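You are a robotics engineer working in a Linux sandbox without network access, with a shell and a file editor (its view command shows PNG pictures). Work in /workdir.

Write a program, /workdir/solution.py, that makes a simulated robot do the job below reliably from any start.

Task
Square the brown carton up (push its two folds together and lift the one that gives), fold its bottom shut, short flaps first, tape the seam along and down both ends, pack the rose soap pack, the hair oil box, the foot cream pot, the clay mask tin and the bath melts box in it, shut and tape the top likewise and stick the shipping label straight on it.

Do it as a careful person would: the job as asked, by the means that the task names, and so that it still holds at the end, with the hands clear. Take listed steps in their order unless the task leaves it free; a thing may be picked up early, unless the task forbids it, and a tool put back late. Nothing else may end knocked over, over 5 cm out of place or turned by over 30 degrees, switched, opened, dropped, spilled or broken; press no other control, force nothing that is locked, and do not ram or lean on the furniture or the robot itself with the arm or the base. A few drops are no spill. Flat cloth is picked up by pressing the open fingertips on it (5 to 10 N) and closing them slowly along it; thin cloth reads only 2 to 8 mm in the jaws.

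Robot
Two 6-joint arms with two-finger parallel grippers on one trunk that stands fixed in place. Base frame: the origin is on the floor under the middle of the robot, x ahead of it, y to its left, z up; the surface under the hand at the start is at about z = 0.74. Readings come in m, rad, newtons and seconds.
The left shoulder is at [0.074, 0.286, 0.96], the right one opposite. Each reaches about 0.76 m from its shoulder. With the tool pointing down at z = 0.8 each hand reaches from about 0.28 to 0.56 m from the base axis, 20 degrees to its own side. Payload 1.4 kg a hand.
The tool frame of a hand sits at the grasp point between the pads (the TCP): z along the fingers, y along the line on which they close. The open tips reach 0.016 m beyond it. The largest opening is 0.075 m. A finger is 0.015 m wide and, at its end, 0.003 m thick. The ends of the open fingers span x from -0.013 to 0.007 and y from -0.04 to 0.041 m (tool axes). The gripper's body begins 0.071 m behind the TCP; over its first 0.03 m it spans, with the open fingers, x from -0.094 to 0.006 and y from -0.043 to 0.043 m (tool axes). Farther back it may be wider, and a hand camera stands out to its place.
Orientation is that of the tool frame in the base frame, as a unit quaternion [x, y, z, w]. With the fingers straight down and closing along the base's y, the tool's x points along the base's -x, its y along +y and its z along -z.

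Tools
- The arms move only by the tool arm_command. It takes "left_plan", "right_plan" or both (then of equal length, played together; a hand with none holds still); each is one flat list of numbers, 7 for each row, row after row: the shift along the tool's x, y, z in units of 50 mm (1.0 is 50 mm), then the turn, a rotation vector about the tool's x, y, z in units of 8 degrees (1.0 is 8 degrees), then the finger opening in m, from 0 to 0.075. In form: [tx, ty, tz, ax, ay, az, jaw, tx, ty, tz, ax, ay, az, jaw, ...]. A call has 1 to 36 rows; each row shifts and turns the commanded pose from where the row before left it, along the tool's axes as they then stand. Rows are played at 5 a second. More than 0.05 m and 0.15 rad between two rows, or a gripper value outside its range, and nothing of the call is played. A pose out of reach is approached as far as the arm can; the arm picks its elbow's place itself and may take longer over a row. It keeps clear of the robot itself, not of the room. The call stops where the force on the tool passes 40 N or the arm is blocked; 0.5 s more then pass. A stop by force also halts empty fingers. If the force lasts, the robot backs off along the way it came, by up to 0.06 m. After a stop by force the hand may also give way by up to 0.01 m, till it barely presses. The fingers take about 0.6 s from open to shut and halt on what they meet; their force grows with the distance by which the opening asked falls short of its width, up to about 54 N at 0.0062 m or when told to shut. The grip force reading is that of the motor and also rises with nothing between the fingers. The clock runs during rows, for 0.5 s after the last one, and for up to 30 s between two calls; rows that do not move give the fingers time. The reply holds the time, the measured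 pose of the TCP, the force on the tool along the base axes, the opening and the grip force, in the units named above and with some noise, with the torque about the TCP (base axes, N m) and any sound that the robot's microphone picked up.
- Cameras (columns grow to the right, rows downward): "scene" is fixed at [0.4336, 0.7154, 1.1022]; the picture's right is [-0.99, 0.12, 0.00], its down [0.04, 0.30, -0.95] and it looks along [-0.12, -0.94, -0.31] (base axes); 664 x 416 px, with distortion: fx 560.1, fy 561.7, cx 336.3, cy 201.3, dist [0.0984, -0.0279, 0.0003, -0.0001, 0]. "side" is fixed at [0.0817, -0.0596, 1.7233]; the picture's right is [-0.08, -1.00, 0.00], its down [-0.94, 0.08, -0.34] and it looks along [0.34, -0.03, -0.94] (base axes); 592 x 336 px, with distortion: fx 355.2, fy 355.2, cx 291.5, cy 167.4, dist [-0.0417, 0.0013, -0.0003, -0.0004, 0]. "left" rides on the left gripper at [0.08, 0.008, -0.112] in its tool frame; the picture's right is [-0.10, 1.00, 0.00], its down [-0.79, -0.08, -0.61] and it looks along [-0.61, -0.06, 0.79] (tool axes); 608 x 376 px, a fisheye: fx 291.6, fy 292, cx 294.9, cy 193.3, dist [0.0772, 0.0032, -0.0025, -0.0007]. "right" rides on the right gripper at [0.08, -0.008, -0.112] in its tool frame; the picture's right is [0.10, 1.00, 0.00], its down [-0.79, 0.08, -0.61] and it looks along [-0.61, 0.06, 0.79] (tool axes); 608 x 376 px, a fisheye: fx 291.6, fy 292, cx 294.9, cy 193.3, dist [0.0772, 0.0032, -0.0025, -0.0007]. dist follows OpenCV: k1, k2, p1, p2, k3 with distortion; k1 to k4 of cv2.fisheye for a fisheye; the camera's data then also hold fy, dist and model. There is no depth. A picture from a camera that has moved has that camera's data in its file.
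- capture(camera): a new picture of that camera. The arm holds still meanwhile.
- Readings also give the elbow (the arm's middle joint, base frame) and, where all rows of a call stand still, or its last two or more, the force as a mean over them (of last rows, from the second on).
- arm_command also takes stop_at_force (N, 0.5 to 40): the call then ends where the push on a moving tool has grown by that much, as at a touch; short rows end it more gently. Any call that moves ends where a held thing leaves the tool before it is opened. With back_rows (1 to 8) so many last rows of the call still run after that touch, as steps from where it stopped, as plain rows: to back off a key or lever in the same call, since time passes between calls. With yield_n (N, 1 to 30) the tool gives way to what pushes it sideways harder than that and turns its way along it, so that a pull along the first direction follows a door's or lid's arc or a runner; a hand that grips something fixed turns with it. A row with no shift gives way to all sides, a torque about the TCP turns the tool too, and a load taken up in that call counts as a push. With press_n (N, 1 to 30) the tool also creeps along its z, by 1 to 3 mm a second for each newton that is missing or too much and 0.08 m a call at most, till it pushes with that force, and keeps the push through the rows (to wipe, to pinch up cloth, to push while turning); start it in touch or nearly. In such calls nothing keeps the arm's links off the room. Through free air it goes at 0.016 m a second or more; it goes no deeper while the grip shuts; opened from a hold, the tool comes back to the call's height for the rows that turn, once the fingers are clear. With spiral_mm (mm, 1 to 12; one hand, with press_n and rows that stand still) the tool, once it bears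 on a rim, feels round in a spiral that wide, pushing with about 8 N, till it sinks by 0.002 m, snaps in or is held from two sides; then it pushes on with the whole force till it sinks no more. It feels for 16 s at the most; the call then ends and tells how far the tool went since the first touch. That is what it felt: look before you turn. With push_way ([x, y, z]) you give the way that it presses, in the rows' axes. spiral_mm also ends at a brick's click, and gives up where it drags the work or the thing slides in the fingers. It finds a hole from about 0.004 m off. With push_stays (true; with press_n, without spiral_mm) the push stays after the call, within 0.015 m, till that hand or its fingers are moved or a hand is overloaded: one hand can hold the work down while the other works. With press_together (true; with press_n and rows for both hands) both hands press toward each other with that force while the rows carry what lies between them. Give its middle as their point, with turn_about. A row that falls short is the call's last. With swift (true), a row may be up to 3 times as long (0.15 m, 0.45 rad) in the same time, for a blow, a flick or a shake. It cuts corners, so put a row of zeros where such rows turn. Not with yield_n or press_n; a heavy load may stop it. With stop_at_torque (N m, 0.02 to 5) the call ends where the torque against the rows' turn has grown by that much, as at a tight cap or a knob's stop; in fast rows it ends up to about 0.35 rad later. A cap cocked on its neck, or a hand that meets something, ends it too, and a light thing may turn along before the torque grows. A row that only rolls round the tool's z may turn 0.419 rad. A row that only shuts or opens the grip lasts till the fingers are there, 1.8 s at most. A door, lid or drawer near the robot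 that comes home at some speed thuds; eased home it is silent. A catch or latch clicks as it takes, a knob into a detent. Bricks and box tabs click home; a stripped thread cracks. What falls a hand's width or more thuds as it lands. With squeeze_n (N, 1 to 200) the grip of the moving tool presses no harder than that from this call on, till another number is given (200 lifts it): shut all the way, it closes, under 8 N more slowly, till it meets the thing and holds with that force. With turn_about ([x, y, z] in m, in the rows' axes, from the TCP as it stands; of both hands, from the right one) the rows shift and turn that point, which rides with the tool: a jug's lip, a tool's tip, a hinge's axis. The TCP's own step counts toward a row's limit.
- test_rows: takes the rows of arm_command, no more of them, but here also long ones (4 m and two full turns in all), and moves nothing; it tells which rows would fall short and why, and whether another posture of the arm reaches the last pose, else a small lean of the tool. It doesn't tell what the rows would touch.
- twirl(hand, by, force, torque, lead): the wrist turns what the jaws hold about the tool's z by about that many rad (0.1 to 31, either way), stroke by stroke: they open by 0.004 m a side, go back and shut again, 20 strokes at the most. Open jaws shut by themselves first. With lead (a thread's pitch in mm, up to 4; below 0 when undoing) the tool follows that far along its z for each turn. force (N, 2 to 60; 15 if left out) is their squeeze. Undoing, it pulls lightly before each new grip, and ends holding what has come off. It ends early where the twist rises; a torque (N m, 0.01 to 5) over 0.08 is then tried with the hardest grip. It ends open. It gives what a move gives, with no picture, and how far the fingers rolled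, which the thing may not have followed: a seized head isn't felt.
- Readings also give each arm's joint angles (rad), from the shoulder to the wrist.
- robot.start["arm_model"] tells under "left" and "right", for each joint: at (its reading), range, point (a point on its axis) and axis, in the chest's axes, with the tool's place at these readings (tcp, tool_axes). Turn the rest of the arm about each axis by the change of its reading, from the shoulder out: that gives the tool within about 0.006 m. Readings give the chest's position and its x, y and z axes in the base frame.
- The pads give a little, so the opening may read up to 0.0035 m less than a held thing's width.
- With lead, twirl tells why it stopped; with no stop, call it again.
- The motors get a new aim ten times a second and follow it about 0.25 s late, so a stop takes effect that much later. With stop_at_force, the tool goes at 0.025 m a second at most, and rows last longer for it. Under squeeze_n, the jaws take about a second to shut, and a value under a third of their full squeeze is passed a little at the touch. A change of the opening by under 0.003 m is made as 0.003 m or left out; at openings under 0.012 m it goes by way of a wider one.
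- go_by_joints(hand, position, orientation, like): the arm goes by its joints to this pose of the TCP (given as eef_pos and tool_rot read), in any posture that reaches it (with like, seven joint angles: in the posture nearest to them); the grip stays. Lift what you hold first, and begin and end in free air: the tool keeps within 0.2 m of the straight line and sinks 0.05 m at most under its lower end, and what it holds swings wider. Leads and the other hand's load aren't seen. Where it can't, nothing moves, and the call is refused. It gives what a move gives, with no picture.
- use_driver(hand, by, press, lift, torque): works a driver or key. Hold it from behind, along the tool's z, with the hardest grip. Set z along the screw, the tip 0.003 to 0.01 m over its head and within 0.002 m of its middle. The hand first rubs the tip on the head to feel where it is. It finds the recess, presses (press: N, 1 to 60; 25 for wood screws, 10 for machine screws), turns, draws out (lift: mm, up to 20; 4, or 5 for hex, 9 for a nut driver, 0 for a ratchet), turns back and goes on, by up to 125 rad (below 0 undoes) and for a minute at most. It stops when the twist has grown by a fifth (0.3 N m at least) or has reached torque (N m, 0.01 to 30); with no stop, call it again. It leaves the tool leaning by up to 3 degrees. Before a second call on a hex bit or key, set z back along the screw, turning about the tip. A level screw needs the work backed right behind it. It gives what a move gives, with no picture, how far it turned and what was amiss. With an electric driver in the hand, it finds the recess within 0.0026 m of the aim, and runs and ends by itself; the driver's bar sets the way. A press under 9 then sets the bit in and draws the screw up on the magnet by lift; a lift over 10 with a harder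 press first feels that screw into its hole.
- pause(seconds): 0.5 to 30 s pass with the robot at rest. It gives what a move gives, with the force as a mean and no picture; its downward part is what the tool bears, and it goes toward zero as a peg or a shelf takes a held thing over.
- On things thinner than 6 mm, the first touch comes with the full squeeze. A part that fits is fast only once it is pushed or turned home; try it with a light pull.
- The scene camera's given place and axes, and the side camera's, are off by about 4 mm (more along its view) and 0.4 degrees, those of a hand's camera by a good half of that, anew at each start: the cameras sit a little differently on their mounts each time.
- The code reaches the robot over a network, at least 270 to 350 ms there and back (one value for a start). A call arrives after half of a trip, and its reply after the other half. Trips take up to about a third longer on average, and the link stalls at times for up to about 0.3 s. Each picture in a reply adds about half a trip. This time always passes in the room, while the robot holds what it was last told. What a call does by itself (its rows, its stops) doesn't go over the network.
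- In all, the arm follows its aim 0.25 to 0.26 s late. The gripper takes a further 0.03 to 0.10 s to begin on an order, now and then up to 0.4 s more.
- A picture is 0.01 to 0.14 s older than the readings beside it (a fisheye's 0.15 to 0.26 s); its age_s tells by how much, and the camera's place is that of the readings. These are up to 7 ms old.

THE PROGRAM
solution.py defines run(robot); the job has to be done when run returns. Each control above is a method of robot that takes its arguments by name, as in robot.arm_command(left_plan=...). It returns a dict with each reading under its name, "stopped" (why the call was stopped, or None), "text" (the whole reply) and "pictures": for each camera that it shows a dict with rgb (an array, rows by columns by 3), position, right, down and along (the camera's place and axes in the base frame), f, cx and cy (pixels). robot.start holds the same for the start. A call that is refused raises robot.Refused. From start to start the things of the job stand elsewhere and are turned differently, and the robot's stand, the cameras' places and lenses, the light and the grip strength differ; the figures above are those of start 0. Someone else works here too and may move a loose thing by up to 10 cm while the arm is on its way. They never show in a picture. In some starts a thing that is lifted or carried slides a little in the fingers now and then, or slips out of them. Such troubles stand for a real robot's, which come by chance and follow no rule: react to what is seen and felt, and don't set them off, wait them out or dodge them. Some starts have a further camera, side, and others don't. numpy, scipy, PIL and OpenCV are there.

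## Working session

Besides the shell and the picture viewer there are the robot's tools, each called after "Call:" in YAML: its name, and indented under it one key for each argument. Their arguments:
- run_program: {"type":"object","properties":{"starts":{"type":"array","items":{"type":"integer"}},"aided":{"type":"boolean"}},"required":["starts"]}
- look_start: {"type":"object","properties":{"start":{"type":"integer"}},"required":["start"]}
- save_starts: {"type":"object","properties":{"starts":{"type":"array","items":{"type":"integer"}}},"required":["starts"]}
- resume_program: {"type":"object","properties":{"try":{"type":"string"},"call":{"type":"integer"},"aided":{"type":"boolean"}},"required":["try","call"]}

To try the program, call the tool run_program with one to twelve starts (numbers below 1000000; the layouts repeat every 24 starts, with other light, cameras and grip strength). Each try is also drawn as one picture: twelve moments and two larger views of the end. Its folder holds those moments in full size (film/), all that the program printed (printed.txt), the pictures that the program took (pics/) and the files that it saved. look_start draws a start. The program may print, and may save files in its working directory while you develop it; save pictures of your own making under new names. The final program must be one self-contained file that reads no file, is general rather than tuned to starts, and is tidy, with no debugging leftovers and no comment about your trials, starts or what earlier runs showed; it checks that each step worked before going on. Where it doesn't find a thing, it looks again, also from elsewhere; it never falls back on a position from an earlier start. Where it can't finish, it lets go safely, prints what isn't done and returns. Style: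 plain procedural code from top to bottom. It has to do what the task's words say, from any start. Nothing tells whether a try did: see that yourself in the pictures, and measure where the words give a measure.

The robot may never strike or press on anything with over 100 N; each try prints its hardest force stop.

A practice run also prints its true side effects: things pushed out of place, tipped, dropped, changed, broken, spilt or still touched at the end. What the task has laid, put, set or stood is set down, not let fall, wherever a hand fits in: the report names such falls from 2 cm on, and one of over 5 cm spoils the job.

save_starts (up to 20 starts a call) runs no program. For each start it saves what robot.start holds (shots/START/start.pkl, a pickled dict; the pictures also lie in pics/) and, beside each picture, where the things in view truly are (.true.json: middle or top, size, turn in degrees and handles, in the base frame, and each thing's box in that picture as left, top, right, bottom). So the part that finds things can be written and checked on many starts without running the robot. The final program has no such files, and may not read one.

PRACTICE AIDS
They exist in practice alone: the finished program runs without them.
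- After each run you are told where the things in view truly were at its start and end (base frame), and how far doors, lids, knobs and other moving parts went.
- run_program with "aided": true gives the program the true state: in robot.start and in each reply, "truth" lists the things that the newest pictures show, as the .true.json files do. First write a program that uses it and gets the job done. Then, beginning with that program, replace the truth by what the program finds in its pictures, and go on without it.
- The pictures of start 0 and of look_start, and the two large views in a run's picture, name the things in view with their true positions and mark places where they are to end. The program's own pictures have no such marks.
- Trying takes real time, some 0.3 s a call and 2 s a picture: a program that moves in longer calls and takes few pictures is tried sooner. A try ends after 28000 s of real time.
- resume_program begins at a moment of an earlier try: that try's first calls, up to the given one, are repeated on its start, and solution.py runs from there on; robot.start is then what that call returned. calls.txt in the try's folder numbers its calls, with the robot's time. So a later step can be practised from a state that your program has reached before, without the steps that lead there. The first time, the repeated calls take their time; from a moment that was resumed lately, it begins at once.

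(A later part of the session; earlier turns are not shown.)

```bash
cd /workdir; cat src/p9z_job.py; cat src/p9f_pack.py
```

```text
# ---------------------------------------------------------------------- the job

def clear_hands(slipped=False):
    """Put back what is held, let go of everything and draw both hands back."""
    if S["load"]:
        name, hand, hold = S["load"]
        if slipped:
            T = pose(hand) @ inverse(hold)
            remember(name, np.r_[T[:2, 3], heading(T)])
        elif name == "gun":
            put_gun_down(S["places"][name])
        else:
            lay_good(name, hand, hold, S["places"][name])
    S["load"] = None
    for hand in HANDS:
        carry(hand)
        if hand not in free_hands():
            grip(hand, min(OPEN, width(hand) + 0.01))
            with contextlib.suppress(Failed):
                slide(hand, -0.06 * S["aim"][hand][:3, 2])
    for hand in HANDS:
        park(hand)


def look_carton_over():
    """See what form the carton has now."""
    if S["shape"] is standing:
        see_carton(scan=[(k, range(-45, 92, 8)) for k in range(4, 8)])
    elif S["shape"] is lying:
        see_carton(scan=[(3, range(2, 112, 5))])


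def attempt(step, *what):
    """Do a step, and after a mishap clear the hands, look and do it again."""
    for tries_left in range(5, -1, -1):
        try:
            if step is not clear_hands:
                bring_back()
            return step(*what)
        except (Failed, S["robot"].Refused) as trouble:
            print("Trouble: %s." % trouble)
            #D log("TROUBLE [%d]" % D["n"], trouble); tru()
            clear_hands(isinstance(trouble, Slipped))
            if not tries_left:
                raise
            look_carton_over()


JOB = [("find the things", survey),
       ("bring the goods within reach", gather_goods),
       ("square the carton up", square_up),
       ("fold the short bottom flaps", fold_first_short_flaps),
       ("fold the long bottom flaps", fold_long_flaps),
       ("tape the bottom", tape_seam),
       ("turn the carton over", tip_over),
       ("open its top", open_for_packing),
       *[("pack the " + name, pack_good, name) for name in GOODS],
       ("fold the short top flaps", fold_short_flaps),
       ("fold the long top flaps", fold_long_flaps),
       ("tape the top", tape_seam),
       ("stick the label on", stick_label),
       ("put the tape gun back", put_gun_back),
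       ("draw the hands back", clear_hands)]


def run(robot):
    #D robot = Proxy(robot)
    begin(robot)
    for k, (_, step, *what) in enumerate(JOB):
        try:
            attempt(step, *what)
            #D mark("%d" % k, JOB[k][0])
        except (Failed, robot.Refused):
            print("Not done: %s." % ", ".join(words for words, *_ in JOB[k:]))
            return
    print("The carton is packed, sealed and labelled.")
# ---------------------------------------------------------------------- packing

SLOTS = {"rose soap pack": (0.053, 0.031), "hair oil box": (-0.046, 0.038),
         "foot cream pot": (-0.065, -0.03), "clay mask tin": (-0.004, -0.028),
         "bath melts box": (0.061, -0.033)}
FLOOR = TABLE + 0.009


def spreader(k, angle, reach=0.055):
    """Shut fingers on the inner face of a short flap."""
    hand, R = ("left", from_left(24)) if k == LEFT else ("right", from_near(8))
    middle, inward = hinge(k)
    normal = cos(angle) * inward - sin(angle) * Z
    point = middle + reach * (sin(angle) * inward + cos(angle) * Z) + 0.003 * normal
    return reaching(hand, point, R, (0.007 * (k == LEFT), 0), -4 * (angle < 0) * normal)


def near_flap_grip(angle, reach=0.055):
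    u, v = axes()
    along = cos(angle) * Z + sin(angle) * v
    return frame(hinge(NEAR)[0] + 0.04 * u + reach * along, pointing(-along, -u))


def spread_long_flaps():
    """With the far flap in the left hand, bend both long flaps outward."""
    def bend(*parts):
        move([turned(held, hinge(FAR)[0], axes()[0], -40 * part) for part in parts],
             [near_flap_grip(-16 * part) for part in parts], step=0.012)

    held = turned(S["aim"]["left"], hinge(FAR)[0], axes()[0], -flap_angles()[FAR])
    travel("right", near_flap_grip(flap_angles()[NEAR], 0.12), 0.05, exact=False)
    go("right", near_flap_grip(flap_angles()[NEAR]))
    grip("right", 0.0)
    bend(0.33, 0.67, 1)
    #D show("long spread"); tru()
    wait(5)
    bend(0.55)
    grip("right", 0.03)
    move(right=near_flap_grip(-9, 0.13))
    let_flap_go()
    see_flaps(HANDS, near=(-16, 0), far=(-30, -6))


def spread_short_flaps():
    """Bend the short flaps outward, to make room for a hand in the carton."""
    approach(lambda: {"left": spreader(LEFT, 8, 0.12), "right": spreader(RIGHT, 8, 0.12)}, 0.0)
    move(spreader(LEFT, 15), spreader(RIGHT, 15))
    settle(*HANDS)
    move(*[[spreader(k, angle) for angle in range(0, -65, -16)] for k in (LEFT, RIGHT)], step=0.012)
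    #D show("spread"); tru()
    wait(5)
    move(*[[spreader(k, -45), spreader(k, -15, 0.07), spreader(k, -10, 0.13)] for k in (LEFT, RIGHT)])
    see_flaps(HANDS, left=(-62, -14), right=(-62, -14))


def hold_of(name, spin, lean, short=0.0):
    """The hand on a good, in the good's frame: turned about it, leaning, and short of its middle."""
    height = GOODS[name][0][2]
    low = max(0.3 * height, 0.008 + 0.008 * abs(sin(lean)), 0.033 + 0.085 * sin(lean) - 0.135 * cos(lean))
    tip = np.array([(0.62 * height - low) * np.tan(np.radians(lean)) - short, 0, low])
    return flat(0, 0, spin) @ tip_at(tip, pointing(sin(lean) * X - cos(lean) * Z, -X))


def spins_of(name):
    (length, _, _), is_round, _ = GOODS[name]
    return range(0, 360, 20 if is_round else 90 if length < 0.06 else 180)


def span_of(name, hold):
    """How wide a good is between the jaws."""
    (length, across, _), is_round, _ = GOODS[name]
    along, sideways = np.abs(hold[:2, 1])
    if is_round:
        return length
    return min(length * along + across * sideways, (across + 0.035 * along) / (sideways + 1e-6))


def squared(name, hold):
    """What a hold becomes when the shutting jaws turn the good square to them."""
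    skew = 0 if GOODS[name][1] else wrap(heading(hold @ frame(R=turn(Z, 90))), 90)
    return flat(0, 0, -skew) @ hold


def good_balls(name, hold):
    (length, across, height), is_round, _ = GOODS[name]
    x, y = (length - height) / 2, (across - height) / 2
    middles = ring(0, 0, height / 2, x, y, 6) if is_round else grid([-x, 0, x], [-y, y], [height / 2])
    return put(inverse(hold), np.c_[middles, np.full(6, height / 2)])


def hover(T, rise=0.06):
    return shifted(T, rise * Z - 0.3 * rise * T[..., :3, 2])


def taking_ease(hand, name, places, holds, opening=None):
    """How comfortably a hand takes a good from each place (x, y, yaw) with each hold."""
    poses = flat(*np.transpose(places), TABLE)[:, None] @ np.array(holds)
    poses = np.stack([poses, hover(poses)], -3)
    q, room = joints_for(hand, poses)
    score = 0.2 * room.min(-1)
    some = score > -0.01
    if some.any():
        opening = min(OPEN, GOODS[name][0][1] + 0.024) if opening is None else opening
        gaps = clearance(hand, q[some], opening, (name, "table", "arm")).min(-1)
        cameras = apply(poses[some][:, 0], [0.085, 0, -0.119])[:, 2] - 0.022 - TABLE
        body = block_gap(put(poses[some], hand_balls(opening and OPEN)), ROBOT_FRAME).min(-1) - 0.009
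        score[some] = np.min([score[some], gaps, cameras, body], 0)
    return score


def in_slot(name, lean, rise=0.0):
    """The right hand with a good in the carton, leaning toward the nearer end and the nearer side."""
    s, t = SLOTS[name]
    T = flat(*at(s, t, 0)[:2], S["places"]["carton"][2], FLOOR + 0.005 + rise)
    T = T @ frame(R=turn(X, 12 * np.sign(t)) @ turn(Z, 180 * (s < 0))) @ hold_of(name, 0, lean)
    return T if rise < 0.15 else reaching("right", apply(T, 0.016 * Z), T[:3, :3])


def slot_leans(name):
    """The least and the greatest lean with which the right hand fits in."""
    leans = np.arange(-12, 41, 4)
    poses = [[in_slot(name, lean, rise) for rise in (0.008, 0.04, 0.08, 0.11)] for lean in leans]
    score = ease("right", poses, GOODS[name][0][1] + 0.004, ("arm", "table", *GOODS)).min(1)
    return leans[score > min(0.004, score.max() - 0.002)][[0, -1]]


def holds_for(name, leans, spins=None):
    return [hold_of(name, spin, lean) for lean in leans for spin in spins or spins_of(name)]


def any_holds(name):
    """All holds on a good, the better ones first."""
    leans = 15, 0, 30, 40, 47, 54
    if GOODS[name][1]:
        return holds_for(name, leans)
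    holds = [hold_of(name, spin + skew, lean, short) for skew in (0, 12, -12, 24, -24)
             for short in (0, 0.21 * GOODS[name][0][0]) for lean in leans for spin in spins_of(name)]
    return [hold for hold in holds if span_of(name, hold) < 0.066]


def best_ease(hand, name, holds):
    return taking_ease(hand, name, [S["places"][name]], holds).max()


def free_spots(name, hands, leans):
    """Free places for a good, and how comfortably some hand could take it from there."""
    (length, across, _), is_round, _ = GOODS[name]
    spots = grid(np.arange(S["edge"] + 0.05, 0.6, 0.022), np.arange(min(0.23, S["left side"] - 0.03), -0.3, -0.022))
    radius = np.hypot(length, 0 if is_round else across) / 2
    balls = np.c_[spots, np.full((len(spots), 2), [TABLE + 0.03, radius])][:, None]
    margin = block_gap(balls, S["things"]["carton"])
    free = (block_gap(balls, all_but(name)) > 0.012) & (margin > 0.015)
    places = np.array([(*spot, yaw) for spot in spots[free] for yaw in range(0, 360, 30)]).reshape(-1, 3)
    holds = holds_for(name, leans, [0])
    rating = np.max([taking_ease(hand, name, places, holds).max(1) for hand in hands], 0)
    margin = np.minimum(0.35 * margin, 0.25 * (S["left side"] - spots[:, 1]))
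    rating = np.minimum(rating, margin[free].repeat(12)).reshape(-1, *((12, 1) if is_round else (2, 6)))
    return places, np.broadcast_to(rating.max(1, keepdims=True), rating.shape).ravel()


def plan_shift(name, places, rating, holds, opening=None):
    """How comfortably a good can be brought to one of some rated places, and how: hand, hold, place."""
    rating = np.minimum(rating, 0.02) - 0.005 * np.hypot(*(places - S["places"][name])[:, :2].T)
    best = (-1.0, None)
    for hand in HANDS:
        taking = taking_ease(hand, name, [S["places"][name]], holds, opening)[0].clip(max=0.018)
        taking -= 0.004 * np.arange(len(holds)) / len(holds)
        for k in np.argsort(-taking)[:10]:
            some = rating > best[0] + 0.001
            if taking[k] > best[0] + 0.001 and some.any():
                laid = squared(name, holds[k]) if opening is None else holds[k]
                score = np.minimum(taking_ease(hand, name, places[some], [laid], opening)[:, 0], rating[some])
                if min(score.max(), taking[k]) > best[0]:
                    best = min(score.max(), taking[k]), (hand, holds[k], places[some][score.argmax()])
    return best


def finger_holds(name, way):
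    """Shut fingers that move a good along a way: from behind it, or nearly upright on its top."""
    top, way = GOODS[name][0][2], turn(Z, -S["places"][name][2]) @ unit(way)
    holds = []
    for behind, leans in ((True, (25, 45, 58, 68)), (False, (10, 28))):
        for roll, lean in grid((0, 60, -60), leans):
            R = turn(Z, np.arange(0, 360, 20)) @ pointing(sin(lean) * X - cos(lean) * Z, -X) @ turn(Z, roll)
            if not behind:
                holds += list(tip_at((top + 0.005) * Z - 0.22 * GOODS[name][0][1] * way, R))
                continue
            spots = (top - 0.004) * Z - np.arange(0.022, 0.08, 0.003)[:, None, None] * way
            options = frame(spots - R @ [0, 0, 0.016 - 0.009 / cos(lean)], R)
            gaps = block_gap(put(options, hand_balls(0.0)[:30]), good_blocks(name, 0, 0, 0, 0))
            holds += list(options[(gaps > 0.001).argmax(0), range(len(R))])
    return holds


def plan_drag(name):
    """As plan_shift, for a fingertip that moves a good over the table to where it can be gripped."""
    here, best = S["places"][name], (-1.0, None)
    for way in ring(0, 0, 0, 1, 1, 16):
        ways = np.outer([0.035, 0.06, 0.09], way)
        passing = flat(*(here + np.linspace(0.4, 1, 4)[:, None, None] * ways).T, TABLE)
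        free = block_gap(put(passing, good_balls(name, np.eye(4))), all_but(name)).min(1) > 0.004
        places = here + ways
        places = places[free & (places[:, 0] > S["edge"] + 0.05) & (places[:, 1] < S["left side"] - 0.02)]
        if len(places):
            rating = np.min([np.max([taking_ease(hand, name, places + off * X, any_holds(name)).max(1)
                                     for hand in HANDS], 0) for off in (0, 0.012)], 0)
            if rating.max() > best[0]:
                best = max(best, plan_shift(name, places, rating, finger_holds(name, way), 0.0),
                           key=lambda each: each[0])
    return best


def plan_bringing(name, spots):
    """A shift of a good to one of some spots, or what makes room to grip it: ease, step and how."""
    score, how = plan_shift(name, *spots, any_holds(name))
    if score > 0.004 or max(best_ease(hand, name, any_holds(name)) for hand in HANDS) > 0.005:
        return score, shift_good, how
    dragged, way = plan_drag(name)
    beside = apply(inverse(flat(*S["places"]["label"])), S["places"][name] * [1, 1, 0])
    if max(score, dragged) < 0 and np.hypot(*beside[:2]) < 0.17 and "feeder pushed" not in S:
        return 0.0, push_feeder, [-np.sign(beside[1])]
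    return (dragged, drag_good, way) if dragged > score + 0.002 else (score, shift_good, how)


def plan_gathering(name):
    """The step that a good needs now, if it would be hard to reach beside the open carton."""
    things, place = dict(S["things"]), S["places"]["carton"]
    S["lower"] = (90, 90, 90, 90)
    first = standing(*work_place(0.38), 90, 0, 0, 0, 0)
    future = standing(*work_place(0.42, 0.08), 90, -8, -40, -22, -40)
    S["things"] = {key: things[key] for key in things if key not in GOODS} | {"carton": future}
    balls = put(flat(*S["places"][name], TABLE), good_balls(name, np.eye(4)))
    spots = None
    if (block_gap(balls, first + future + flat_carton(*place[:3])) < 0.008
            or max(best_ease(hand, name, any_holds(name)) for hand in HANDS) < 0.008):
        S["things"] = things | {"carton": first + future + flat_carton(*place[:3])}
        spots = free_spots(name, HANDS, (15, 35))
    S["things"], S["lower"] = things, (0, 0, 0, 0)
    return plan_bringing(name, spots) if spots else (0.0, None, None)


def packing_holds(name):
    least, most = slot_leans(name)
    return holds_for(name, (*np.linspace(least, most, 3)[[1, 0, 2]], most + 6, least - 6))


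def plan_packing(name):
    """How comfortably a good can be taken for packing, and the step that it needs first."""
    best = best_ease("right", name, packing_holds(name)), None, None
    if best[0] < 0.008:
        other = plan_bringing(name, free_spots(name, ["right"], slot_leans(name)))
        if other[0] > best[0] + 0.002:
            return other
    return best


def take_good(hand, name, holds):
    """Pick a good up with the best of some holds, and tell which."""
    chosen, needed = [], min(0.001, best_ease(hand, name, holds) - 0.005)

    def hovers():
        score = np.minimum(taking_ease(hand, name, [S["places"][name]], holds)[0], 0.012)
        if score.max() < needed:
            raise Failed("the %s has been moved to a tight place" % name)
        chosen[:] = [holds[np.argmax(score - 0.004 * np.arange(len(holds)) / len(holds))]]
        return {hand: hover(flat(*S["places"][name], TABLE) @ chosen[0], 0.07)}

    for _ in range(3):
        approach(hovers, OPEN, name)
        hovers()
        hold = chosen[0]
        T = flat(*S["places"][name], TABLE) @ hold
        travel(hand, hover(T, 0.045), min(OPEN, span_of(name, hold) + 0.024))
        go(hand, T, step=0.015)
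        grip(hand, 0.0, 25)
        if min(abs(width(hand) + 0.001 - size) for size in GOODS[name][0]) < 0.006:
            del S["things"][name]
            hold = squared(name, hold)
            S["load"] = name, hand, hold
            carry(hand, good_balls(name, hold), 0.8)
            move(**{hand: hover(T, 0.07)})
            return hold
        grip(hand, OPEN)
        move(**{hand: hover(T, 0.07)})
    raise Failed("the %s cannot be gripped" % name)


def set_down(hand, T, wider):
    """Lower what is held till it stands, near a pose, and open the fingers by some more."""
    go(hand, shifted(T, 0.012 * Z), step=0.015)
    for _ in range(2):
        if pose(hand)[2, 3] > T[2, 3] + 0.003:
            feel(hand, (T[2, 3] - 0.008 - pose(hand)[2, 3]) * Z, 8)
    #D log("   off", np.round(1000 * (pose(hand) - T)[:3, 3]))
    S["load"] = None
    carry(hand)
    grip(hand, min(OPEN, width(hand) + wider))


def lay_good(name, hand, hold, place):
    T = flat(*place, TABLE) @ hold
    travel(hand, hover(T, 0.06), exact=False)
    set_down(hand, T, 0.02)
    remember(name, place)
    move(**{hand: hover(T, 0.07)})


def shift_good(name, hand, hold, place):
    park(OTHER[hand])
    lay_good(name, hand, take_good(hand, name, [hold]), place)


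def drag_good(name, hand, hold, place):
    way = place - S["places"][name]
    park(OTHER[hand])
    travel(hand, hover(flat(*S["places"][name], TABLE) @ hold), 0.0, exact=False)
    if see_thing(name, hand):
        return
    T = flat(*S["places"][name], TABLE) @ hold
    tip = apply(T, 0.016 * Z)
    down = 8 * Z * (tip[2] > TABLE + GOODS[name][0][2])
    go(hand, shifted(T, 0.75e-3 * down))
    move(**{hand: [loaded(hand, T, -down, tip),
                   loaded(hand, shifted(T, way), 3 * unit(way) - down, tip + way)]}, step=0.008)
    #D show("dragged")
    move(**{hand: [shifted(T, 0.9 * way + 0.01 * Z), hover(shifted(T, 0.9 * way))]})
    remember(name, S["places"][name] + way)
    see_thing(name, hand)


def push_feeder(_, side):
    """Push the label feeder a little to its left (1) or right (-1), for room beside it."""
    def pushing(swing, lean, roll):
        T = flat(*S["places"]["label"], TABLE)
        way = T[:3, :3] @ turn(Z, side * swing)[:, 0]
        R = pointing(sin(lean) * way - cos(lean) * Z, -way) @ turn(Z, roll)
        return [tip_at(apply(T, [0.03, -side * away, up]), R) for away, up in ((0.095, 0.11), (0.085, 0.05))]

    S["feeder pushed"] = True
    hand = "right" if side > 0 else "left"
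    park(OTHER[hand])
    how, room = choose(hand, pushing, grid([60, 90, 30], [45, 35, 60], [0, 40, -40]), 0.0, enough=0.008)
    if room > 0:
        above, beside = pushing(*how)
        travel(hand, above, 0.0)
        go(hand, beside)
        way = side * flat(*S["places"]["label"])[:3, 1]
        move(**{hand: loaded(hand, shifted(beside, 0.046 * way), 2 * way, beside[:3, 3])}, step=0.006)
        move(**{hand: [beside, above]})
        remember("label", S["places"]["label"] + 0.028 * way)
        see_thing("label", hand)


def gather_goods():
    """Bring the goods that the standing carton would cut off to better places."""
    for name in sorted(GOODS, key=lambda name: -S["places"][name][0]):
        for _ in range(3):
            score, step, how = plan_gathering(name)
            #D step and log("gather", name, "%.3f" % score, step.__name__, how and (how[0], how[-1]))
            if not how or score < -0.005:
                break
            step(name, *how)
            if step is shift_good:
                break


def open_for_packing():
    if S["shape"] is lying:
        stand_up(*work_place(0.42, 0.08))
    else:
        grip_long_flap(FAR)
    spread_long_flaps()
    spread_short_flaps()


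def fell_in(name):
    """Whether a good that was lost over the open carton is gone from the table."""
    s, t, _ = apply(inverse(flat(*S["places"]["carton"][:3])), S["places"][name] * [1, 1, 0])
    if abs(s) > HALF_LENGTH + 0.04 or abs(t) > HALF_WIDTH + 0.02:
        return False
    try:
        see_thing(name)
    except Failed:
        del S["things"][name]
    return name not in S["things"]


def pack_good(name):
    if name not in S["things"] or fell_in(name):
        return
    for _ in range(4):
        score, step, how = plan_packing(name)
        #D log("pack", name, slot_leans(name), "%.3f" % score, how and (step.__name__, how[0], how[-1]))
        if score < -0.006:
            raise Failed("the %s is out of reach" % name)
        if not how:
            break
        step(name, *how)
    park("left")
    hold = take_good("right", name, packing_holds(name))
    lean = -np.degrees(np.arcsin(hold[2, 0]))
    lean = np.clip(lean, *slot_leans(name))
    travel("right", in_slot(name, lean, 0.19), exact=False)
    see_carton("right")
    go("right", in_slot(name, lean, 0.18))
    go("right", [in_slot(name, lean, rise) for rise in (0.11, 0.055)])
    T = in_slot(name, lean)
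    if width("right") < 0.02:
        raise Slipped("the %s has left the fingers" % name)
    set_down("right", T, 0.008)
    move(right=[shifted(T, -0.035 * T[:3, 2]), *[in_slot(name, lean, rise) for rise in (0.07, 0.11, 0.18)]])
    #D tru("right"); log("     good", good_truth(name))
```

```bash
cd /workdir; grep -v "^travel\|roll \|calibrate\|held\|choose" runs/111_start67/log.txt | cut -c1-260 | head -150
```

```text
found carton [  0.453  -0.26  -89.9  ] 0.65 
found card [ 0.752 -0.323 -7.855] 0.68 
found gun [ 0.661 -0.607 10.379] 0.65 
table [ 0.292 -0.767  0.12 ]
found label [ 0.661 -0.01   2.994] 0.68 err 0 0 yaw -1.0
found rose soap pack [ 0.353  0.013 39.926] 0.57 err -1 0 yaw 0.9
found hair oil box [ 0.564  0.043 96.452] 0.66 err 2 1 yaw 0.5
found foot cream pot [ 0.354 -0.09  -0.   ] 0.67 err -1 0 yaw -17.0
found clay mask tin [ 0.546 -0.091  0.   ] 0.52 err -2 0 yaw -21.0
found bath melts box [ 0.656 -0.236 83.223] 0.59 err -1 -1 yaw -2.8
== 0 at call 57 t=174 find the things
gather bath melts box 0.018 shift_good ('right', array([ 0.474,  0.002, 60.   ]))
   seen bath melts box [ 0.654 -0.238 84.141] edges 0.58 err -3 -3 yaw -1.9
   seen bath melts box [ 0.654 -0.238 83.939] edges 0.61 err -3 -3 yaw -2.1
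   seen bath melts box [ 0.654 -0.238 83.939] 0.59 err -3 -3 yaw -2.1
   [73] STOPPED touch
   off [3. 1. 2.]
gather clay mask tin 0.011 shift_good ('left', array([ 0.43 ,  0.068, 30.   ]))
   seen clay mask tin [ 0.546 -0.088 -0.   ] edges 0.59 err -2 3 yaw -21.0
   [95] STOPPED touch
   off [ 7. -2.  3.]
== 1 at call 99 t=267 bring the goods within reach
   seen [  0.452  -0.259 -90.049] 0.69 err -3 -2 yaw -0.0 sh 2
   [109] STOPPED touch
   13 N gap 3.7
   16 N gap 19.2
   seen [  0.452  -0.251 -90.068  17.409] 0.79 err -3 1 yaw -0.1 sh 16
== crack2 at call 127 t=305 
   seen [  0.452  -0.251 -90.198  17.272] 0.74 err -3 1 yaw -0.2 sh 16
[137] 99 t=324 | l 435 -129 753 F -2 4 5 w0.0 | r 452 -338 889 F -3 -2 3 w0.0
[138] pressed t=326 | l 435 -130 753 F -1 3 3 w0.0 | r 451 -336 886 F 1 -1 10 w0.0
[139] left off t=329 | l 441 -86 875 F 1 -1 -2 w0.0 | r 450 -332 882 F 1 0 4 w0.0
[141] deep t=337 | l 247 420 1028 F 1 1 1 w0.0 | r 451 -260 850 F -4 -2 2 w0.0
   seen [  0.46   -0.234 -87.071  87.946] 0.66 err -1 1 yaw -0.1 sh 88
== 2 at call 148 t=363 square the carton up
   seen [  0.458  -0.236 -86.762  88.849] 0.73 err -3 -1 yaw 0.2 sh 88
[162] pinch t=393 | l 361 -205 920 F 1 -1 1 w3.4 | r 242 -421 1034 F 0 1 1 w0.0
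part 1
[163] hanging t=397 | l 501 -132 1029 F -6 5 -4 w3.2 | r 242 -421 1034 F 0 0 0 w0.0
[165] down t=400 | l 480 -151 965 F 2 -3 6 w3.2 | r 242 -421 1034 F 0 1 0 w0.0
   seen [  0.431  -0.216 -61.006  86.789  -1.564  -1.958  -0.416  -1.161] 0.75 err -1 4 yaw -1.0 sh 85
   seen [  0.429  -0.219 -60.053  85.811   0.843  -1.642  -3.786   0.955] 0.71 err -3 1 yaw -0.1 sh 85
[179] begun t=417 | l 481 -150 966 F -1 1 2 w3.2 | r 468 -302 960 F 5 -1 -1 w2.5
[183] bent t=428 | l 240 419 1029 F 2 0 1 w30.2 | r 455 -278 940 F -1 0 3 w2.5
   seen [  0.43   -0.227 -57.224  87.789   1.016  26.812  -5.493  -0.821] 0.72 err -2 0 yaw -0.2 sh 87 bB=-3 rB=29
   seen [  0.431  -0.225 -57.187  87.847   3.202  28.321  -4.252   1.579] 0.75 err -1 1 yaw -0.2 sh 87 bB=-3 rB=29
[198] bent t=451 | l 239 418 1029 F 0 0 0 w30.2 | r 398 -178 940 F -3 1 2 w2.5
   seen [  0.433  -0.218 -54.078  88.33   -0.338  27.97   -2.86   37.027] 0.73 err -1 1 yaw -0.1 sh 88 bB=-3 lB=29 rB=29
   seen [  0.434  -0.219 -54.06   87.006  -1.427  29.136  -3.823  32.348] 0.66 err 0 0 yaw -0.1 sh 88 bB=-3 lB=29 rB=29
[214] deep t=479 | l 393 -158 891 F 5 -7 2 w0.0 | r 491 -260 902 F -3 1 7 w0.0
   seen [  0.438  -0.216 -54.6    88.794  -0.362  78.791  -7.56   76.951] 0.66 err -3 -1 yaw -0.6 sh 87 bB=-5 lB=79 rB=78
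== 3 at call 220 t=492 fold the short bottom flaps
   seen [  0.438  -0.216 -54.541  88.769   0.392  78.754  -5.484  77.77 ] 0.67 err -3 -1 yaw -0.5 sh 87 bB=-5 lB=79 rB=78
[236] chord t=522 | l 453 -89 956 F -2 1 1 w2.5 | r 403 -176 927 F 4 0 0 w0.0
   UNREACHABLE right [ 3. 33. 56. 86. 66. -8.] -0.01
   seen [  0.439  -0.212 -53.833  87.336   6.251  91.045  94.567  90.066] 0.75 err -1 2 yaw 0.2 sh 87
   seen [  0.437  -0.216 -54.81   88.86   -0.565  91.238  91.634  89.114] 0.70 err -3 -2 yaw -0.8 sh 87
   seen [  0.451  -0.198 -55.309  89.624  47.996  91.053  52.762  86.579] 0.75 err -1 0 yaw -0.3 sh 89 bB=52 fB=51 lB=87 rB=87
== 4 at call 271 t=575 fold the long bottom flaps
[274] astride t=587 | l 400 -121 917 F 0 1 19 w69.5 | r 424 -251 1031 F -2 0 -1 w0.0
   seen [  0.451  -0.198 -55.427  89.659  89.795  91.053  90.626  87.104] 0.85 err -1 0 yaw -0.4 sh 89
   seen gun [ 0.66  -0.608 10.297] edges 0.72 err 144 -26 yaw 1.3
   seen gun [ 0.66  -0.609 10.115] edges 0.74 err 144 -27 yaw 1.1
== ready5 at call 294 t=612 
   seen gun [ 0.667 -0.567 28.102] edges 0.72 err 145 20 yaw -0.9
   in hand [ 0.003 -0.     0.001  0.973  2.471 -0.49 ] 0.72
   wall is off by -37.9
   [334] heard: thud, thud
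   wall is off by -38.5
   wall is off by -30.6
TROUBLE [353] the tape does not stick
[361] laid t=716 | l 413 -127 929 F 0 0 6 w69.7 | r 475 -624 759 F -3 -3 14 w21.8
   seen [  0.381  -0.098 -57.159  90.689  48.612  88.872  47.749  89.235] 0.82 err -1 1 yaw -1.2 sh 89 bB=48 fB=51 rB=87
   [370] left hand out of reach, approached as far as the arm can: row 15 (row 15: joint 4 at its end (1 is at the shoulder); short by 0.013 m and 0.052 rad)
   seen [  0.38   -0.098 -56.71   89.965  51.453  88.97   46.823  84.362] 0.73 err -1 0 yaw -0.7 sh 89 bB=48 fB=51 lB=87 rB=87
   seen [  0.439  -0.221 -58.322  90.131  48.237  88.309  45.755  84.444] 0.80 err -1 2 yaw -0.3 sh 89 bB=46 fB=51 lB=87 rB=87
[392] astride t=771 | l 391 -139 916 F -1 1 18 w69.5 | r 251 -414 1034 F 1 -1 0 w59.8
   seen [  0.439  -0.221 -58.563  90.568  90.952  88.309  90.892  85.936] 0.85 err -1 1 yaw -0.6 sh 89
   seen gun [ 0.657 -0.549 32.703] edges 0.60 err 141 32 yaw -0.3
   seen gun [ 0.657 -0.549 32.978] edges 0.61 err 141 32 yaw -0.0
   seen gun [ 0.657 -0.548 33.021] 0.60 err 141 33 yaw 0.0
== ready5 at call 399 t=776 
   seen gun [ 0.659 -0.549 32.649] edges 0.74 err 143 32 yaw -0.4
   in hand [ 0.01  -0.001  0.002  0.581  4.004 -0.781] 0.68
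   wall is off by -1.8
[442] half t=842 | l 392 -135 907 F 0 0 28 w69.5 | r 459 -224 1132 F 3 -1 2 w21.8
holder [(0.008, 33, array([ -0.085,   1.3  ,   1.   , -50.   ])), (0.005, 24, array([ -0.085,   1.3  ,   1.   , -50.   ])), (0.02, 15, array([ -0.085,   1.3  ,   1.   , -25.   ]))]
== end5 at call 454 t=868 
   wall is off by 3.6
   [478] heard: snap
   in hand [ 0.011 -0.001  0.004  0.673  4.368 -2.417] 0.74
TROUBLE [493] a thing has slipped from the fingers
   seen [  0.442  -0.221 -57.95   90.207  87.101  90.     87.616  90.   ] 0.87 err -2 1 yaw 0.1 sh 89
[501] astride t=957 | l 364 -99 865 F 0 0 2 w70.3 | r 240 -420 1031 F 0 1 0 w0.0
   seen [  0.445  -0.226 -57.31   90.322  57.342  89.424  70.274  90.   ] 0.71 err -2 1 yaw 0.7 sh 89
   seen gun [ 0.668 -0.537 33.477] edges 0.32 
   seen gun [ 0.673 -0.536 34.722] edges 0.43 
   seen gun [ 0.673 -0.537 43.156] 0.71 
TROUBLE [511] a place is out of reach of the right arm
   seen [  0.445  -0.226 -57.202  90.287  86.806  90.     87.256  90.   ] 0.81 err -2 0 yaw 0.8 sh 89
[519] astride t=989 | l 387 -139 907 F -4 7 22 w70.3 | r 239 -419 1028 F -1 0 0 w0.0
   seen [  0.457  -0.242 -57.657  90.534  91.962  89.946  91.065  89.931] 0.82 err -1 2 yaw -0.7 sh 89
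   seen gun [ 0.672 -0.538 42.784] edges 0.60 err 133 57 yaw -0.2
   seen gun [ 0.672 -0.538 42.893] edges 0.61 err 133 57 yaw -0.1
   seen gun [ 0.672 -0.538 42.778] 0.60 err 133 57 yaw -0.2
TROUBLE [526] a place is out of reach of the right arm
   seen [  0.458  -0.246 -57.72   90.418  86.565  90.     87.174  90.   ] 0.87 err -2 -1 yaw -0.7 sh 89
[537] astride t=1024 | l 379 -122 862 F -1 0 2 w69.9 | r 240 -418 1032 F 0 0 1 w0.0
   seen [  0.458  -0.245 -57.645  90.267  78.688  90.018  81.968  90.   ] 0.82 err -1 1 yaw -0.6 sh 89
   seen gun [ 0.673 -0.537 43.039] edges 0.72 err 134 58 yaw 0.0
TROUBLE [544] a place is out of reach of the right arm
   seen [  0.458  -0.246 -57.744  90.381  86.594  90.     87.188  90.   ] 0.86 err -2 0 yaw -0.7 sh 89
[553] astride t=1056 | l 404 -155 905 F -6 7 21 w69.9 | r 240 -422 1029 F 0 0 1 w0.0
   seen [  0.469  -0.259 -58.074  90.783  89.377  89.757  90.111  89.956] 0.86 err -1 0 yaw -1.1 sh 89
   seen gun [ 0.672 -0.538 42.94 ] edges 0.62 err 133 57 yaw -0.1
   seen gun [ 0.672 -0.538 42.949] edges 0.64 err 133 57 yaw -0.1
TROUBLE [560] a place is out of reach of the right arm
```

View /workdir/runs/111_start67/film.png

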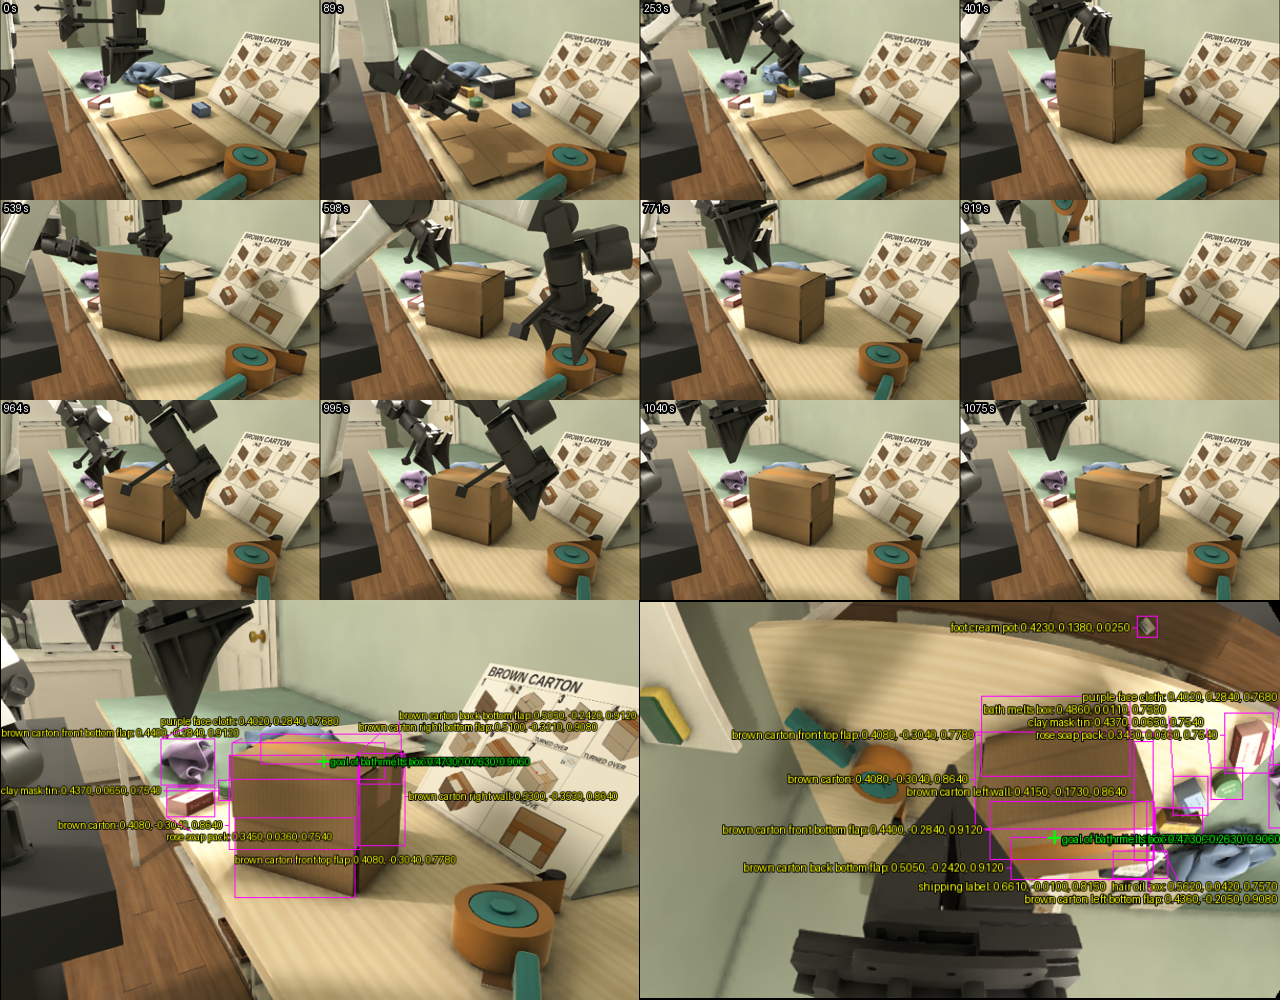

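```bash
cd /workdir; cat src/p9d_tape.py
```

```text
# ----------------------------------------------------------------------- taping
# The gun's frame lies in its roller: x points away from the handle and y to the roll's side.

GUN_GRIP = frame([-0.193, 0.0315, -0.008], pointing([sin(20), 0, -cos(20)], X))
ROLLER = 0.012
AT_WALL = HALF_LENGTH + BOARD + ROLLER
JOINT_LAG = np.radians([0.2, 0.3, 0.25, 0.9, 0.9, 0.3])


def gun_balls():
    return np.vstack([rod((-0.175, 0.0315, 0), (-0.28, 0.0315, 0), 0.018),
                      rod((0, 0, -0.018), (0, 0, 0.018), 0.012),
                      *[np.vstack([rod((-0.02, 0.015, z), (-0.06, 0.03, z), 0.02),
                                   np.c_[ring(-0.103, 0.06, z, 0.035, 0.035), np.full(10, 0.02)]])
                        for z in (-0.01, 0.01)]])


def roller_at(s, z, slope, push=(0, 0)):
    """The right hand with the roller in the seam's plane and the handle rising to the left."""
    u, v = axes()
    R = np.c_[cos(slope) * u - sin(slope) * Z, cos(slope) * Z + sin(slope) * u, -v]
    point = at(s, 0, hinge_height() + 0.002 + z)
    return loaded("right", frame(point, R) @ S["gun grip"], push[0] * u + push[1] * Z, point)


def roller_place(push=(0, 0)):
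    """Where the roller is: s, t and its height over the lid."""
    lid = flat(*S["places"]["carton"][:3], TABLE + hinge_height() + 0.002)
    return apply(inverse(lid), pushing_point("right", inverse(S["gun grip"])[:3, 3],
                                             push[0] * axes()[0] + push[1] * Z))


def handle_grip(place, over, rise=0.0):
    """The right hand on the lying gun's handle, for work with its camera over the roll."""
    T = flat(*place, GUN_HEIGHT + rise) @ GUN_GRIP
    if over:
        return T
    return reaching("right", apply(T, 0.016 * Z), T[:3, :3] @ turn(Z, 180))


def swung(place, angle, nearer, left):
    """The gun's place when it is turned about its roll and shifted."""
    T = turned(flat(*place), apply(flat(*place), [-0.103, 0.06, 0]), Z, angle)
    return np.r_[T[:2, 3] + [-nearer, left], place[2] + angle]


def grip_gun(over):
    for _ in range(3):
        approach(lambda: {"right": handle_grip(S["places"]["gun"], over, 0.09)}, 0.06, "gun")
        T = handle_grip(S["places"]["gun"], over)
        go("right", [shifted(T, -0.05 * T[:3, 2]), T], step=0.015)
        grip("right", 0.0)
        if 0.017 < width("right") < 0.026:
            return
        let_gun_go()
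    raise Failed("the tape gun cannot be gripped")


def let_gun_go():
    S["load"] = None
    carry("right")
    grip("right", 0.06)
    slide("right", -0.055 * S["aim"]["right"][:3, 2])


def shift_gun(goal):
    """Slide the gun over the table to another place."""
    S.setdefault("gun's own place", S["places"]["gun"])
    grip_gun(False)
    go("right", flat(*goal, 0.001) @ inverse(flat(*S["places"]["gun"])) @ S["aim"]["right"], step=0.012)
    remember("gun", goal)
    let_gun_go()


def gun_shift():
    """The least turn and shift after which the wrist can take the gun the right way round."""
    def taking(*how):
        place = swung(S["places"]["gun"], *how)
        return [handle_grip(place, True, rise) for rise in (0, 0.12)] + [handle_grip(place, False)]

    def has_room(how):
        T = flat(*swung(S["places"]["gun"], *how), GUN_HEIGHT)
        return (apply(T, [-0.11, 0.05, 0])[0] > S["edge"] + 0.06
                and block_gap(put(T, gun_balls()), all_but("gun")) > 0.04)

    options = grid(range(0, 71, 5), [0, 0.03, 0.06, 0.09], [0, 0.025, 0.05, 0.075, 0.1])
    options = [how for how in options if not any(how) or has_room(how)]
    return choose("right", taking, sorted(options, key=lambda how: how @ [1, 300, 400]),
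                  0.06, ("gun", "table", "arm"), 0.012)[0]


def ready_gun():
    look_at("right", apply(flat(*S["places"]["gun"], TABLE), [-0.13, 0.04, 0]))
    see_thing("gun", "right")
    how = gun_shift()
    if any(how):
        shift_gun(swung(S["places"]["gun"], *np.add(how, [3, 0, 0.004])))


def carry_gun(hold):
    S["gun grip"], S["load"] = hold, ("gun", "right", hold)
    carry("right", put(inverse(hold), gun_balls()), 3.9, apply(inverse(hold), [-0.12, 0.05, 0]))


def see_gun_in_hand():
    """Find how the gun sits in the fingers. Tells whether it is still there."""
    def shape(*slip):
        middle = frame(GUN_GRIP[:3, 3])
        T = pose("right") @ inverse(GUN_GRIP) @ middle @ nudge(np.array(slip)) @ inverse(middle)
        return moved(T @ frame(-GUN_HEIGHT * Z), gun_blocks(0, 0, 0))

    S["held"]["right"] = None
    pics = snaps(*HANDS)
    slip, share = max((fit(pics, shape, [0, 0, 0, 0, droop, 0], [0.008, 0.001, 0.005, 1.5, 6, 1.5],
                           all_but(), (12, 8, 5, 3, 2.5))[:2] for droop in (0, 8, -8)),
                      key=lambda each: each[1])
    carry_gun(inverse(shape(*slip)[2][0]) @ pose("right"))
    #D log("   in hand", slip, "%.2f" % share)
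    return share > 0.25 and width("right") > 0.015


def take_gun():
    grip_gun(True)
    S.setdefault("gun's own place", S["places"]["gun"])
    del S["things"]["gun"]
    carry_gun(GUN_GRIP)
    slide("right", 0.1 * Z)
    travel("right", roller_at(0.17, 0.02, 90))
    if not see_gun_in_hand():
        raise Failed("the tape gun does not sit right in the hand")


def put_gun_down(place):
    T = flat(*place, GUN_HEIGHT) @ S["gun grip"]
    travel("right", shifted(T, 0.09 * Z))
    go("right", shifted(T, 0.012 * Z))
    move(right=T, step=0.004)
    carry("right", S["held"]["right"])
    move(right=shifted(T, -0.001 * Z), step=0.004)
    #D show("laid")
    remember("gun", place)
    let_gun_go()


def roll(way, drift, aside=0.0):
    """Lead the roller through (s, z, slope, push to the right, push up), making up for its drift."""
    for s, z, slope, *push in way:
        for _ in range(3):
            T = flat(0, 0, S["places"]["carton"][2])
            goal = shifted(roller_at(s, z, slope, push), apply(T, drift + aside * Y))
            before, after = joints_for("right", np.array([S["aim"]["right"], goal]))[0]
            S["trim"]["right"] = (S["trim"]["right"] + 2 * (after - before)).clip(-JOINT_LAG, JOINT_LAG)
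            done = move(right=goal, step=0.008)
            miss = ([s, aside, z] - roller_place(push)) * [push[0] == 0, 1, push[1] == 0]
            drift[:] = np.clip(drift + 0.6 * done * miss.clip(-0.01, 0.01), -0.015, 0.015)
            #D log("   [%d] roll" % D["n"], int(s * 1000), int(z * 1000), int(slope), *push, "at", *np.round(1000 * roller_place(push)).astype(int), "dr", *np.round(1000 * drift).astype(int), "F", *np.round(force("right") @ T[:3, :3]).astype(int), "r", heard("rip"))
            if any(push) or np.abs(miss).max() < 0.004:
                break


def roll_on_wall(way, spots, drift, aside=0.0):
    """Press the roller on the right (way 1) or left (-1) wall at (z, slope, push)."""
    roll([(way * AT_WALL, z, slope, -way * push, 0) for z, slope, push in spots], drift, aside)


def follow_wall(way, push):
    """Take from the roller how far along the seam the carton stands."""
    s = roller_place((-way * push, 0))[0] - way * AT_WALL
    #D log("   wall is off by %.1f" % (1000 * s))
    values = S["places"]["carton"]
    expect(standing, *at(s, 0, 0)[:2], *values[2:])


def heard(sound):
    """How often a sound has been heard. Tape rips off the roll as it sticks, and snaps as it is cut."""
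    return "".join(S["heard"]).count(sound)


def tape_leg():
    """How far down the end walls the roller goes: not as far as the tape of the other seam."""
    return 0.044 if S["lower"][0] else 0.056


def lid_holder(s, along, across, twist, rise=0.0, push=None):
    """The shut left fingers on the far long flap, leaning away from the seam."""
    u, v = axes()
    z = along * u - across * v - Z
    return touch("left", at(s, 0.056, hinge_height() + 0.002 + rise),
                 turn(z, twist) @ pointing(z, -Z), (0.007, 0), push)


def choose_holder():
    """The gun's slope at the left end, and the way to hold the lid that leaves it most room."""
    options = grid([-0.02, -0.05, -0.085], [0.8, 1.3], [0.6, 1.0, 1.4], [0, -25, -50])
    q, room = joints_for("left", np.array([lid_holder(*how) for how in options]))
    left, found = arm_balls("left", q, 0.0), []
    room = np.minimum(0.2 * room, block_gap(left, all_but("carton")) + 0.005)
    for slope in (33, 24, 15):
        poses = np.array([roller_at(s, z, slope) for s, z in ((-0.085, 0.012), (-0.125, 0.012), (-0.125, -0.05))]
                         + [roller_at(-0.115, -0.05, 54)])
        right, spare = joints_for("right", poses)
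        arm, laden = (arm_balls("right", right, with_load=load).reshape(-1, 4) for load in (False, True))
        score = np.min([room, ball_gap(left, laden), ball_gap(left, arm) - 0.02], 0)
        score = np.minimum(score, min(0.2 * spare.min(), block_gap(arm, ROBOT_FRAME) + 0.015, 0.025))
        found.append((score.max(), slope, options[score.argmax()]))
    #D log("holder", [(round(float(a), 3), b, c) for a, b, c in found])
    return max(found, key=lambda each: each[0] + 0.0003 * each[1])[1:]


def hold_lid(how):
    """Press on the lid, and keep the fingertips from dragging the carton along."""
    travel("left", lid_holder(*how, 0.03), 0.0, exact=False)
    go("left", lid_holder(*how, 0.008))
    tip, shift = np.array([0.007, 0, 0.016]), np.zeros(3)
    for push in (6, 12, 18, 24, 24):
        move(left=shifted(lid_holder(*how, 0, -push * Z), shift), step=0.01)
        miss = apply(lid_holder(*how), tip) - pushing_point("left", tip, -0.8 * push * Z)
        shift += miss.clip(-0.006, 0.006) * [0.8, 0.8, 0]
        #D log("   held", push, np.round(1000 * miss @ turn(Z, S["places"]["carton"][2])), np.round(force("left"))); wall_truth()


def tape_right_wall(drift):
    """Start the tape low on the right wall and roll it up and over the edge."""
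    low, before = -tape_leg(), heard("rip")
    go("right", [roller_at(AT_WALL + 0.03, -0.02, 97), roller_at(AT_WALL + 0.015, low, 97)])
    move(left=astride_seam(0, 29), step=0.012)
    for aside, push in ((0, 5.5), (0.007, 7), (-0.007, 7)):
        roll([(AT_WALL + 0.008, low, 97, 0, 0), (AT_WALL + 0.002, low, 97, 0, 0)], drift, aside)
        roll_on_wall(1, [(low, 97, 3)] + [(z, 97, push) for z in np.linspace(low, -0.008, 5)], drift, aside)
        roll_on_wall(1, [(-0.008, 97, 3)], drift, aside)
        follow_wall(1, 3)
        if heard("rip") > before:
            roll_on_wall(1, [(0.001, 96, 2)], drift)
            roll([(AT_WALL - 0.002, 0.016, 94, 0, 0), (0.086, 0.017, 90, 0, 0), (0.086, ROLLER, 90, 0, -3)], drift)
            return
        roll([(AT_WALL + 0.008, -0.008, 97, 0, 0)], drift)
    move(right=roller_at(AT_WALL + 0.03, 0.03, 90))
    raise Failed("the tape does not stick")


def tape_left_wall(slope, drift):
    """Roll the tape over the left edge and down the wall. Tells whether it has stuck there."""
    low = -tape_leg()
    roll([(s, ROLLER, slope, 0, -push) for s, push in ((-0.092, 6), (-0.1, 5))], drift)
    roll([(-AT_WALL - 0.004, 0.01, slope, 0, 0), (-AT_WALL - 0.004, -0.014, slope, 0, 0)], drift)
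    roll_on_wall(-1, [(-0.014, slope, 3)], drift)
    follow_wall(-1, 3)
    roll_on_wall(-1, [(-0.014, slope, 5.5), (-0.022, slope, 5.5)], drift)
    before = heard("rip")
    roll_on_wall(-1, [(z, slope, 5.5) for z in np.linspace(-0.03, low, 3)], drift)
    for aside in (-0.008, 0.008):
        if heard("rip") == before:
            follow_wall(-1, 5.5)
            roll([(-AT_WALL - 0.004, low + 0.016, slope, 0, 0)], drift, aside)
            roll_on_wall(-1, [(low + rise, slope, 7) for rise in (0.016, 0.008, -0.003)], drift, aside)
    return heard("rip") > before


def roll_on_lid(places, slopes, drift):
    for s, slope in zip(places, np.linspace(*slopes, len(places))):
        roll([(s, ROLLER, slope, 0, -6)], drift)
        if roller_place((0, -6))[2] < 0:
            move(right=roller_at(s, 0.06, slope))
            raise Failed("the roller has run off the lid")


def lay_tape():
    """Lay one strip from the right wall to the left one and cut it. Tells whether all of it has stuck."""
    drift = np.zeros(3)
    tape_right_wall(drift)
    cuts, rips = heard("snap"), heard("rip")
    roll_on_lid(np.linspace(0.086, 0.02, 6), (89, 78), drift)
    #D show("half"); wall_truth()
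    slope, how = choose_holder()
    move(left=[astride_seam(0.01), astride_seam(0.04, s=-0.095)])
    park("left")
    roll_on_lid(np.linspace(0.01, -0.085, 10), (74, slope), drift)
    whole = heard("snap") == cuts and heard("rip") >= rips + 5
    #D mark("end"); wall_truth()
    hold_lid(how)
    whole &= tape_left_wall(slope, drift)
    cut_tape(drift)
    S["jaw"]["left"] = 0.01
    move(left=[lid_holder(*how, 0.005), shifted(lid_holder(*how, 0.02), -0.03 * lid_holder(*how)[:3, 2])])
    park("left")
    move(right=[roller_at(-AT_WALL - 0.014, 0.0, 45), roller_at(-AT_WALL - 0.005, 0.1, 60)], step=0.012)
    return whole


def cut_tape(drift):
    """Tip the gun forward till its blade cuts the tape, and take it off the wall."""
    before = heard("snap")
    for slope in (36, 44, 50, 55, 60, 65):
        if heard("snap") == before:
            roll_on_wall(-1, [(0.004 - tape_leg(), slope, 4)], drift)
    #D wall_truth()
    roll([(-AT_WALL - 0.012, 0.01 - tape_leg(), 45, 0, 0)], drift)


def tape_seam():
    before = S["places"]["carton"][:2]
    hold_seam()
    if astray() and np.linalg.norm(S["places"]["carton"][:2] - before) > 0.02:
        raise Failed("the carton has been moved")
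    ready_gun()
    #D mark("ready")
    take_gun()
    whole = lay_tape()
    see_gun_in_hand()
    put_gun_down(S["places"]["gun"])
    #D log("   whole", whole); inspect_ends()
    look_at("left", at(0, 0, hinge_height()))
    see_shut("left")
    if not (whole and (tape_shows(snaps("left")) or tape_shows(other_views(at(0, 0, hinge_height()), 0.28)))):
        raise Failed("the tape does not hold the seam")


def put_gun_back():
    see_thing("gun", "right")
    for _ in range(2):
        if np.linalg.norm((S["places"]["gun"] - S["gun's own place"]) * [1, 1, 0.002]) > 0.02:
            shift_gun(S["gun's own place"])
            see_thing("gun", "right")
```

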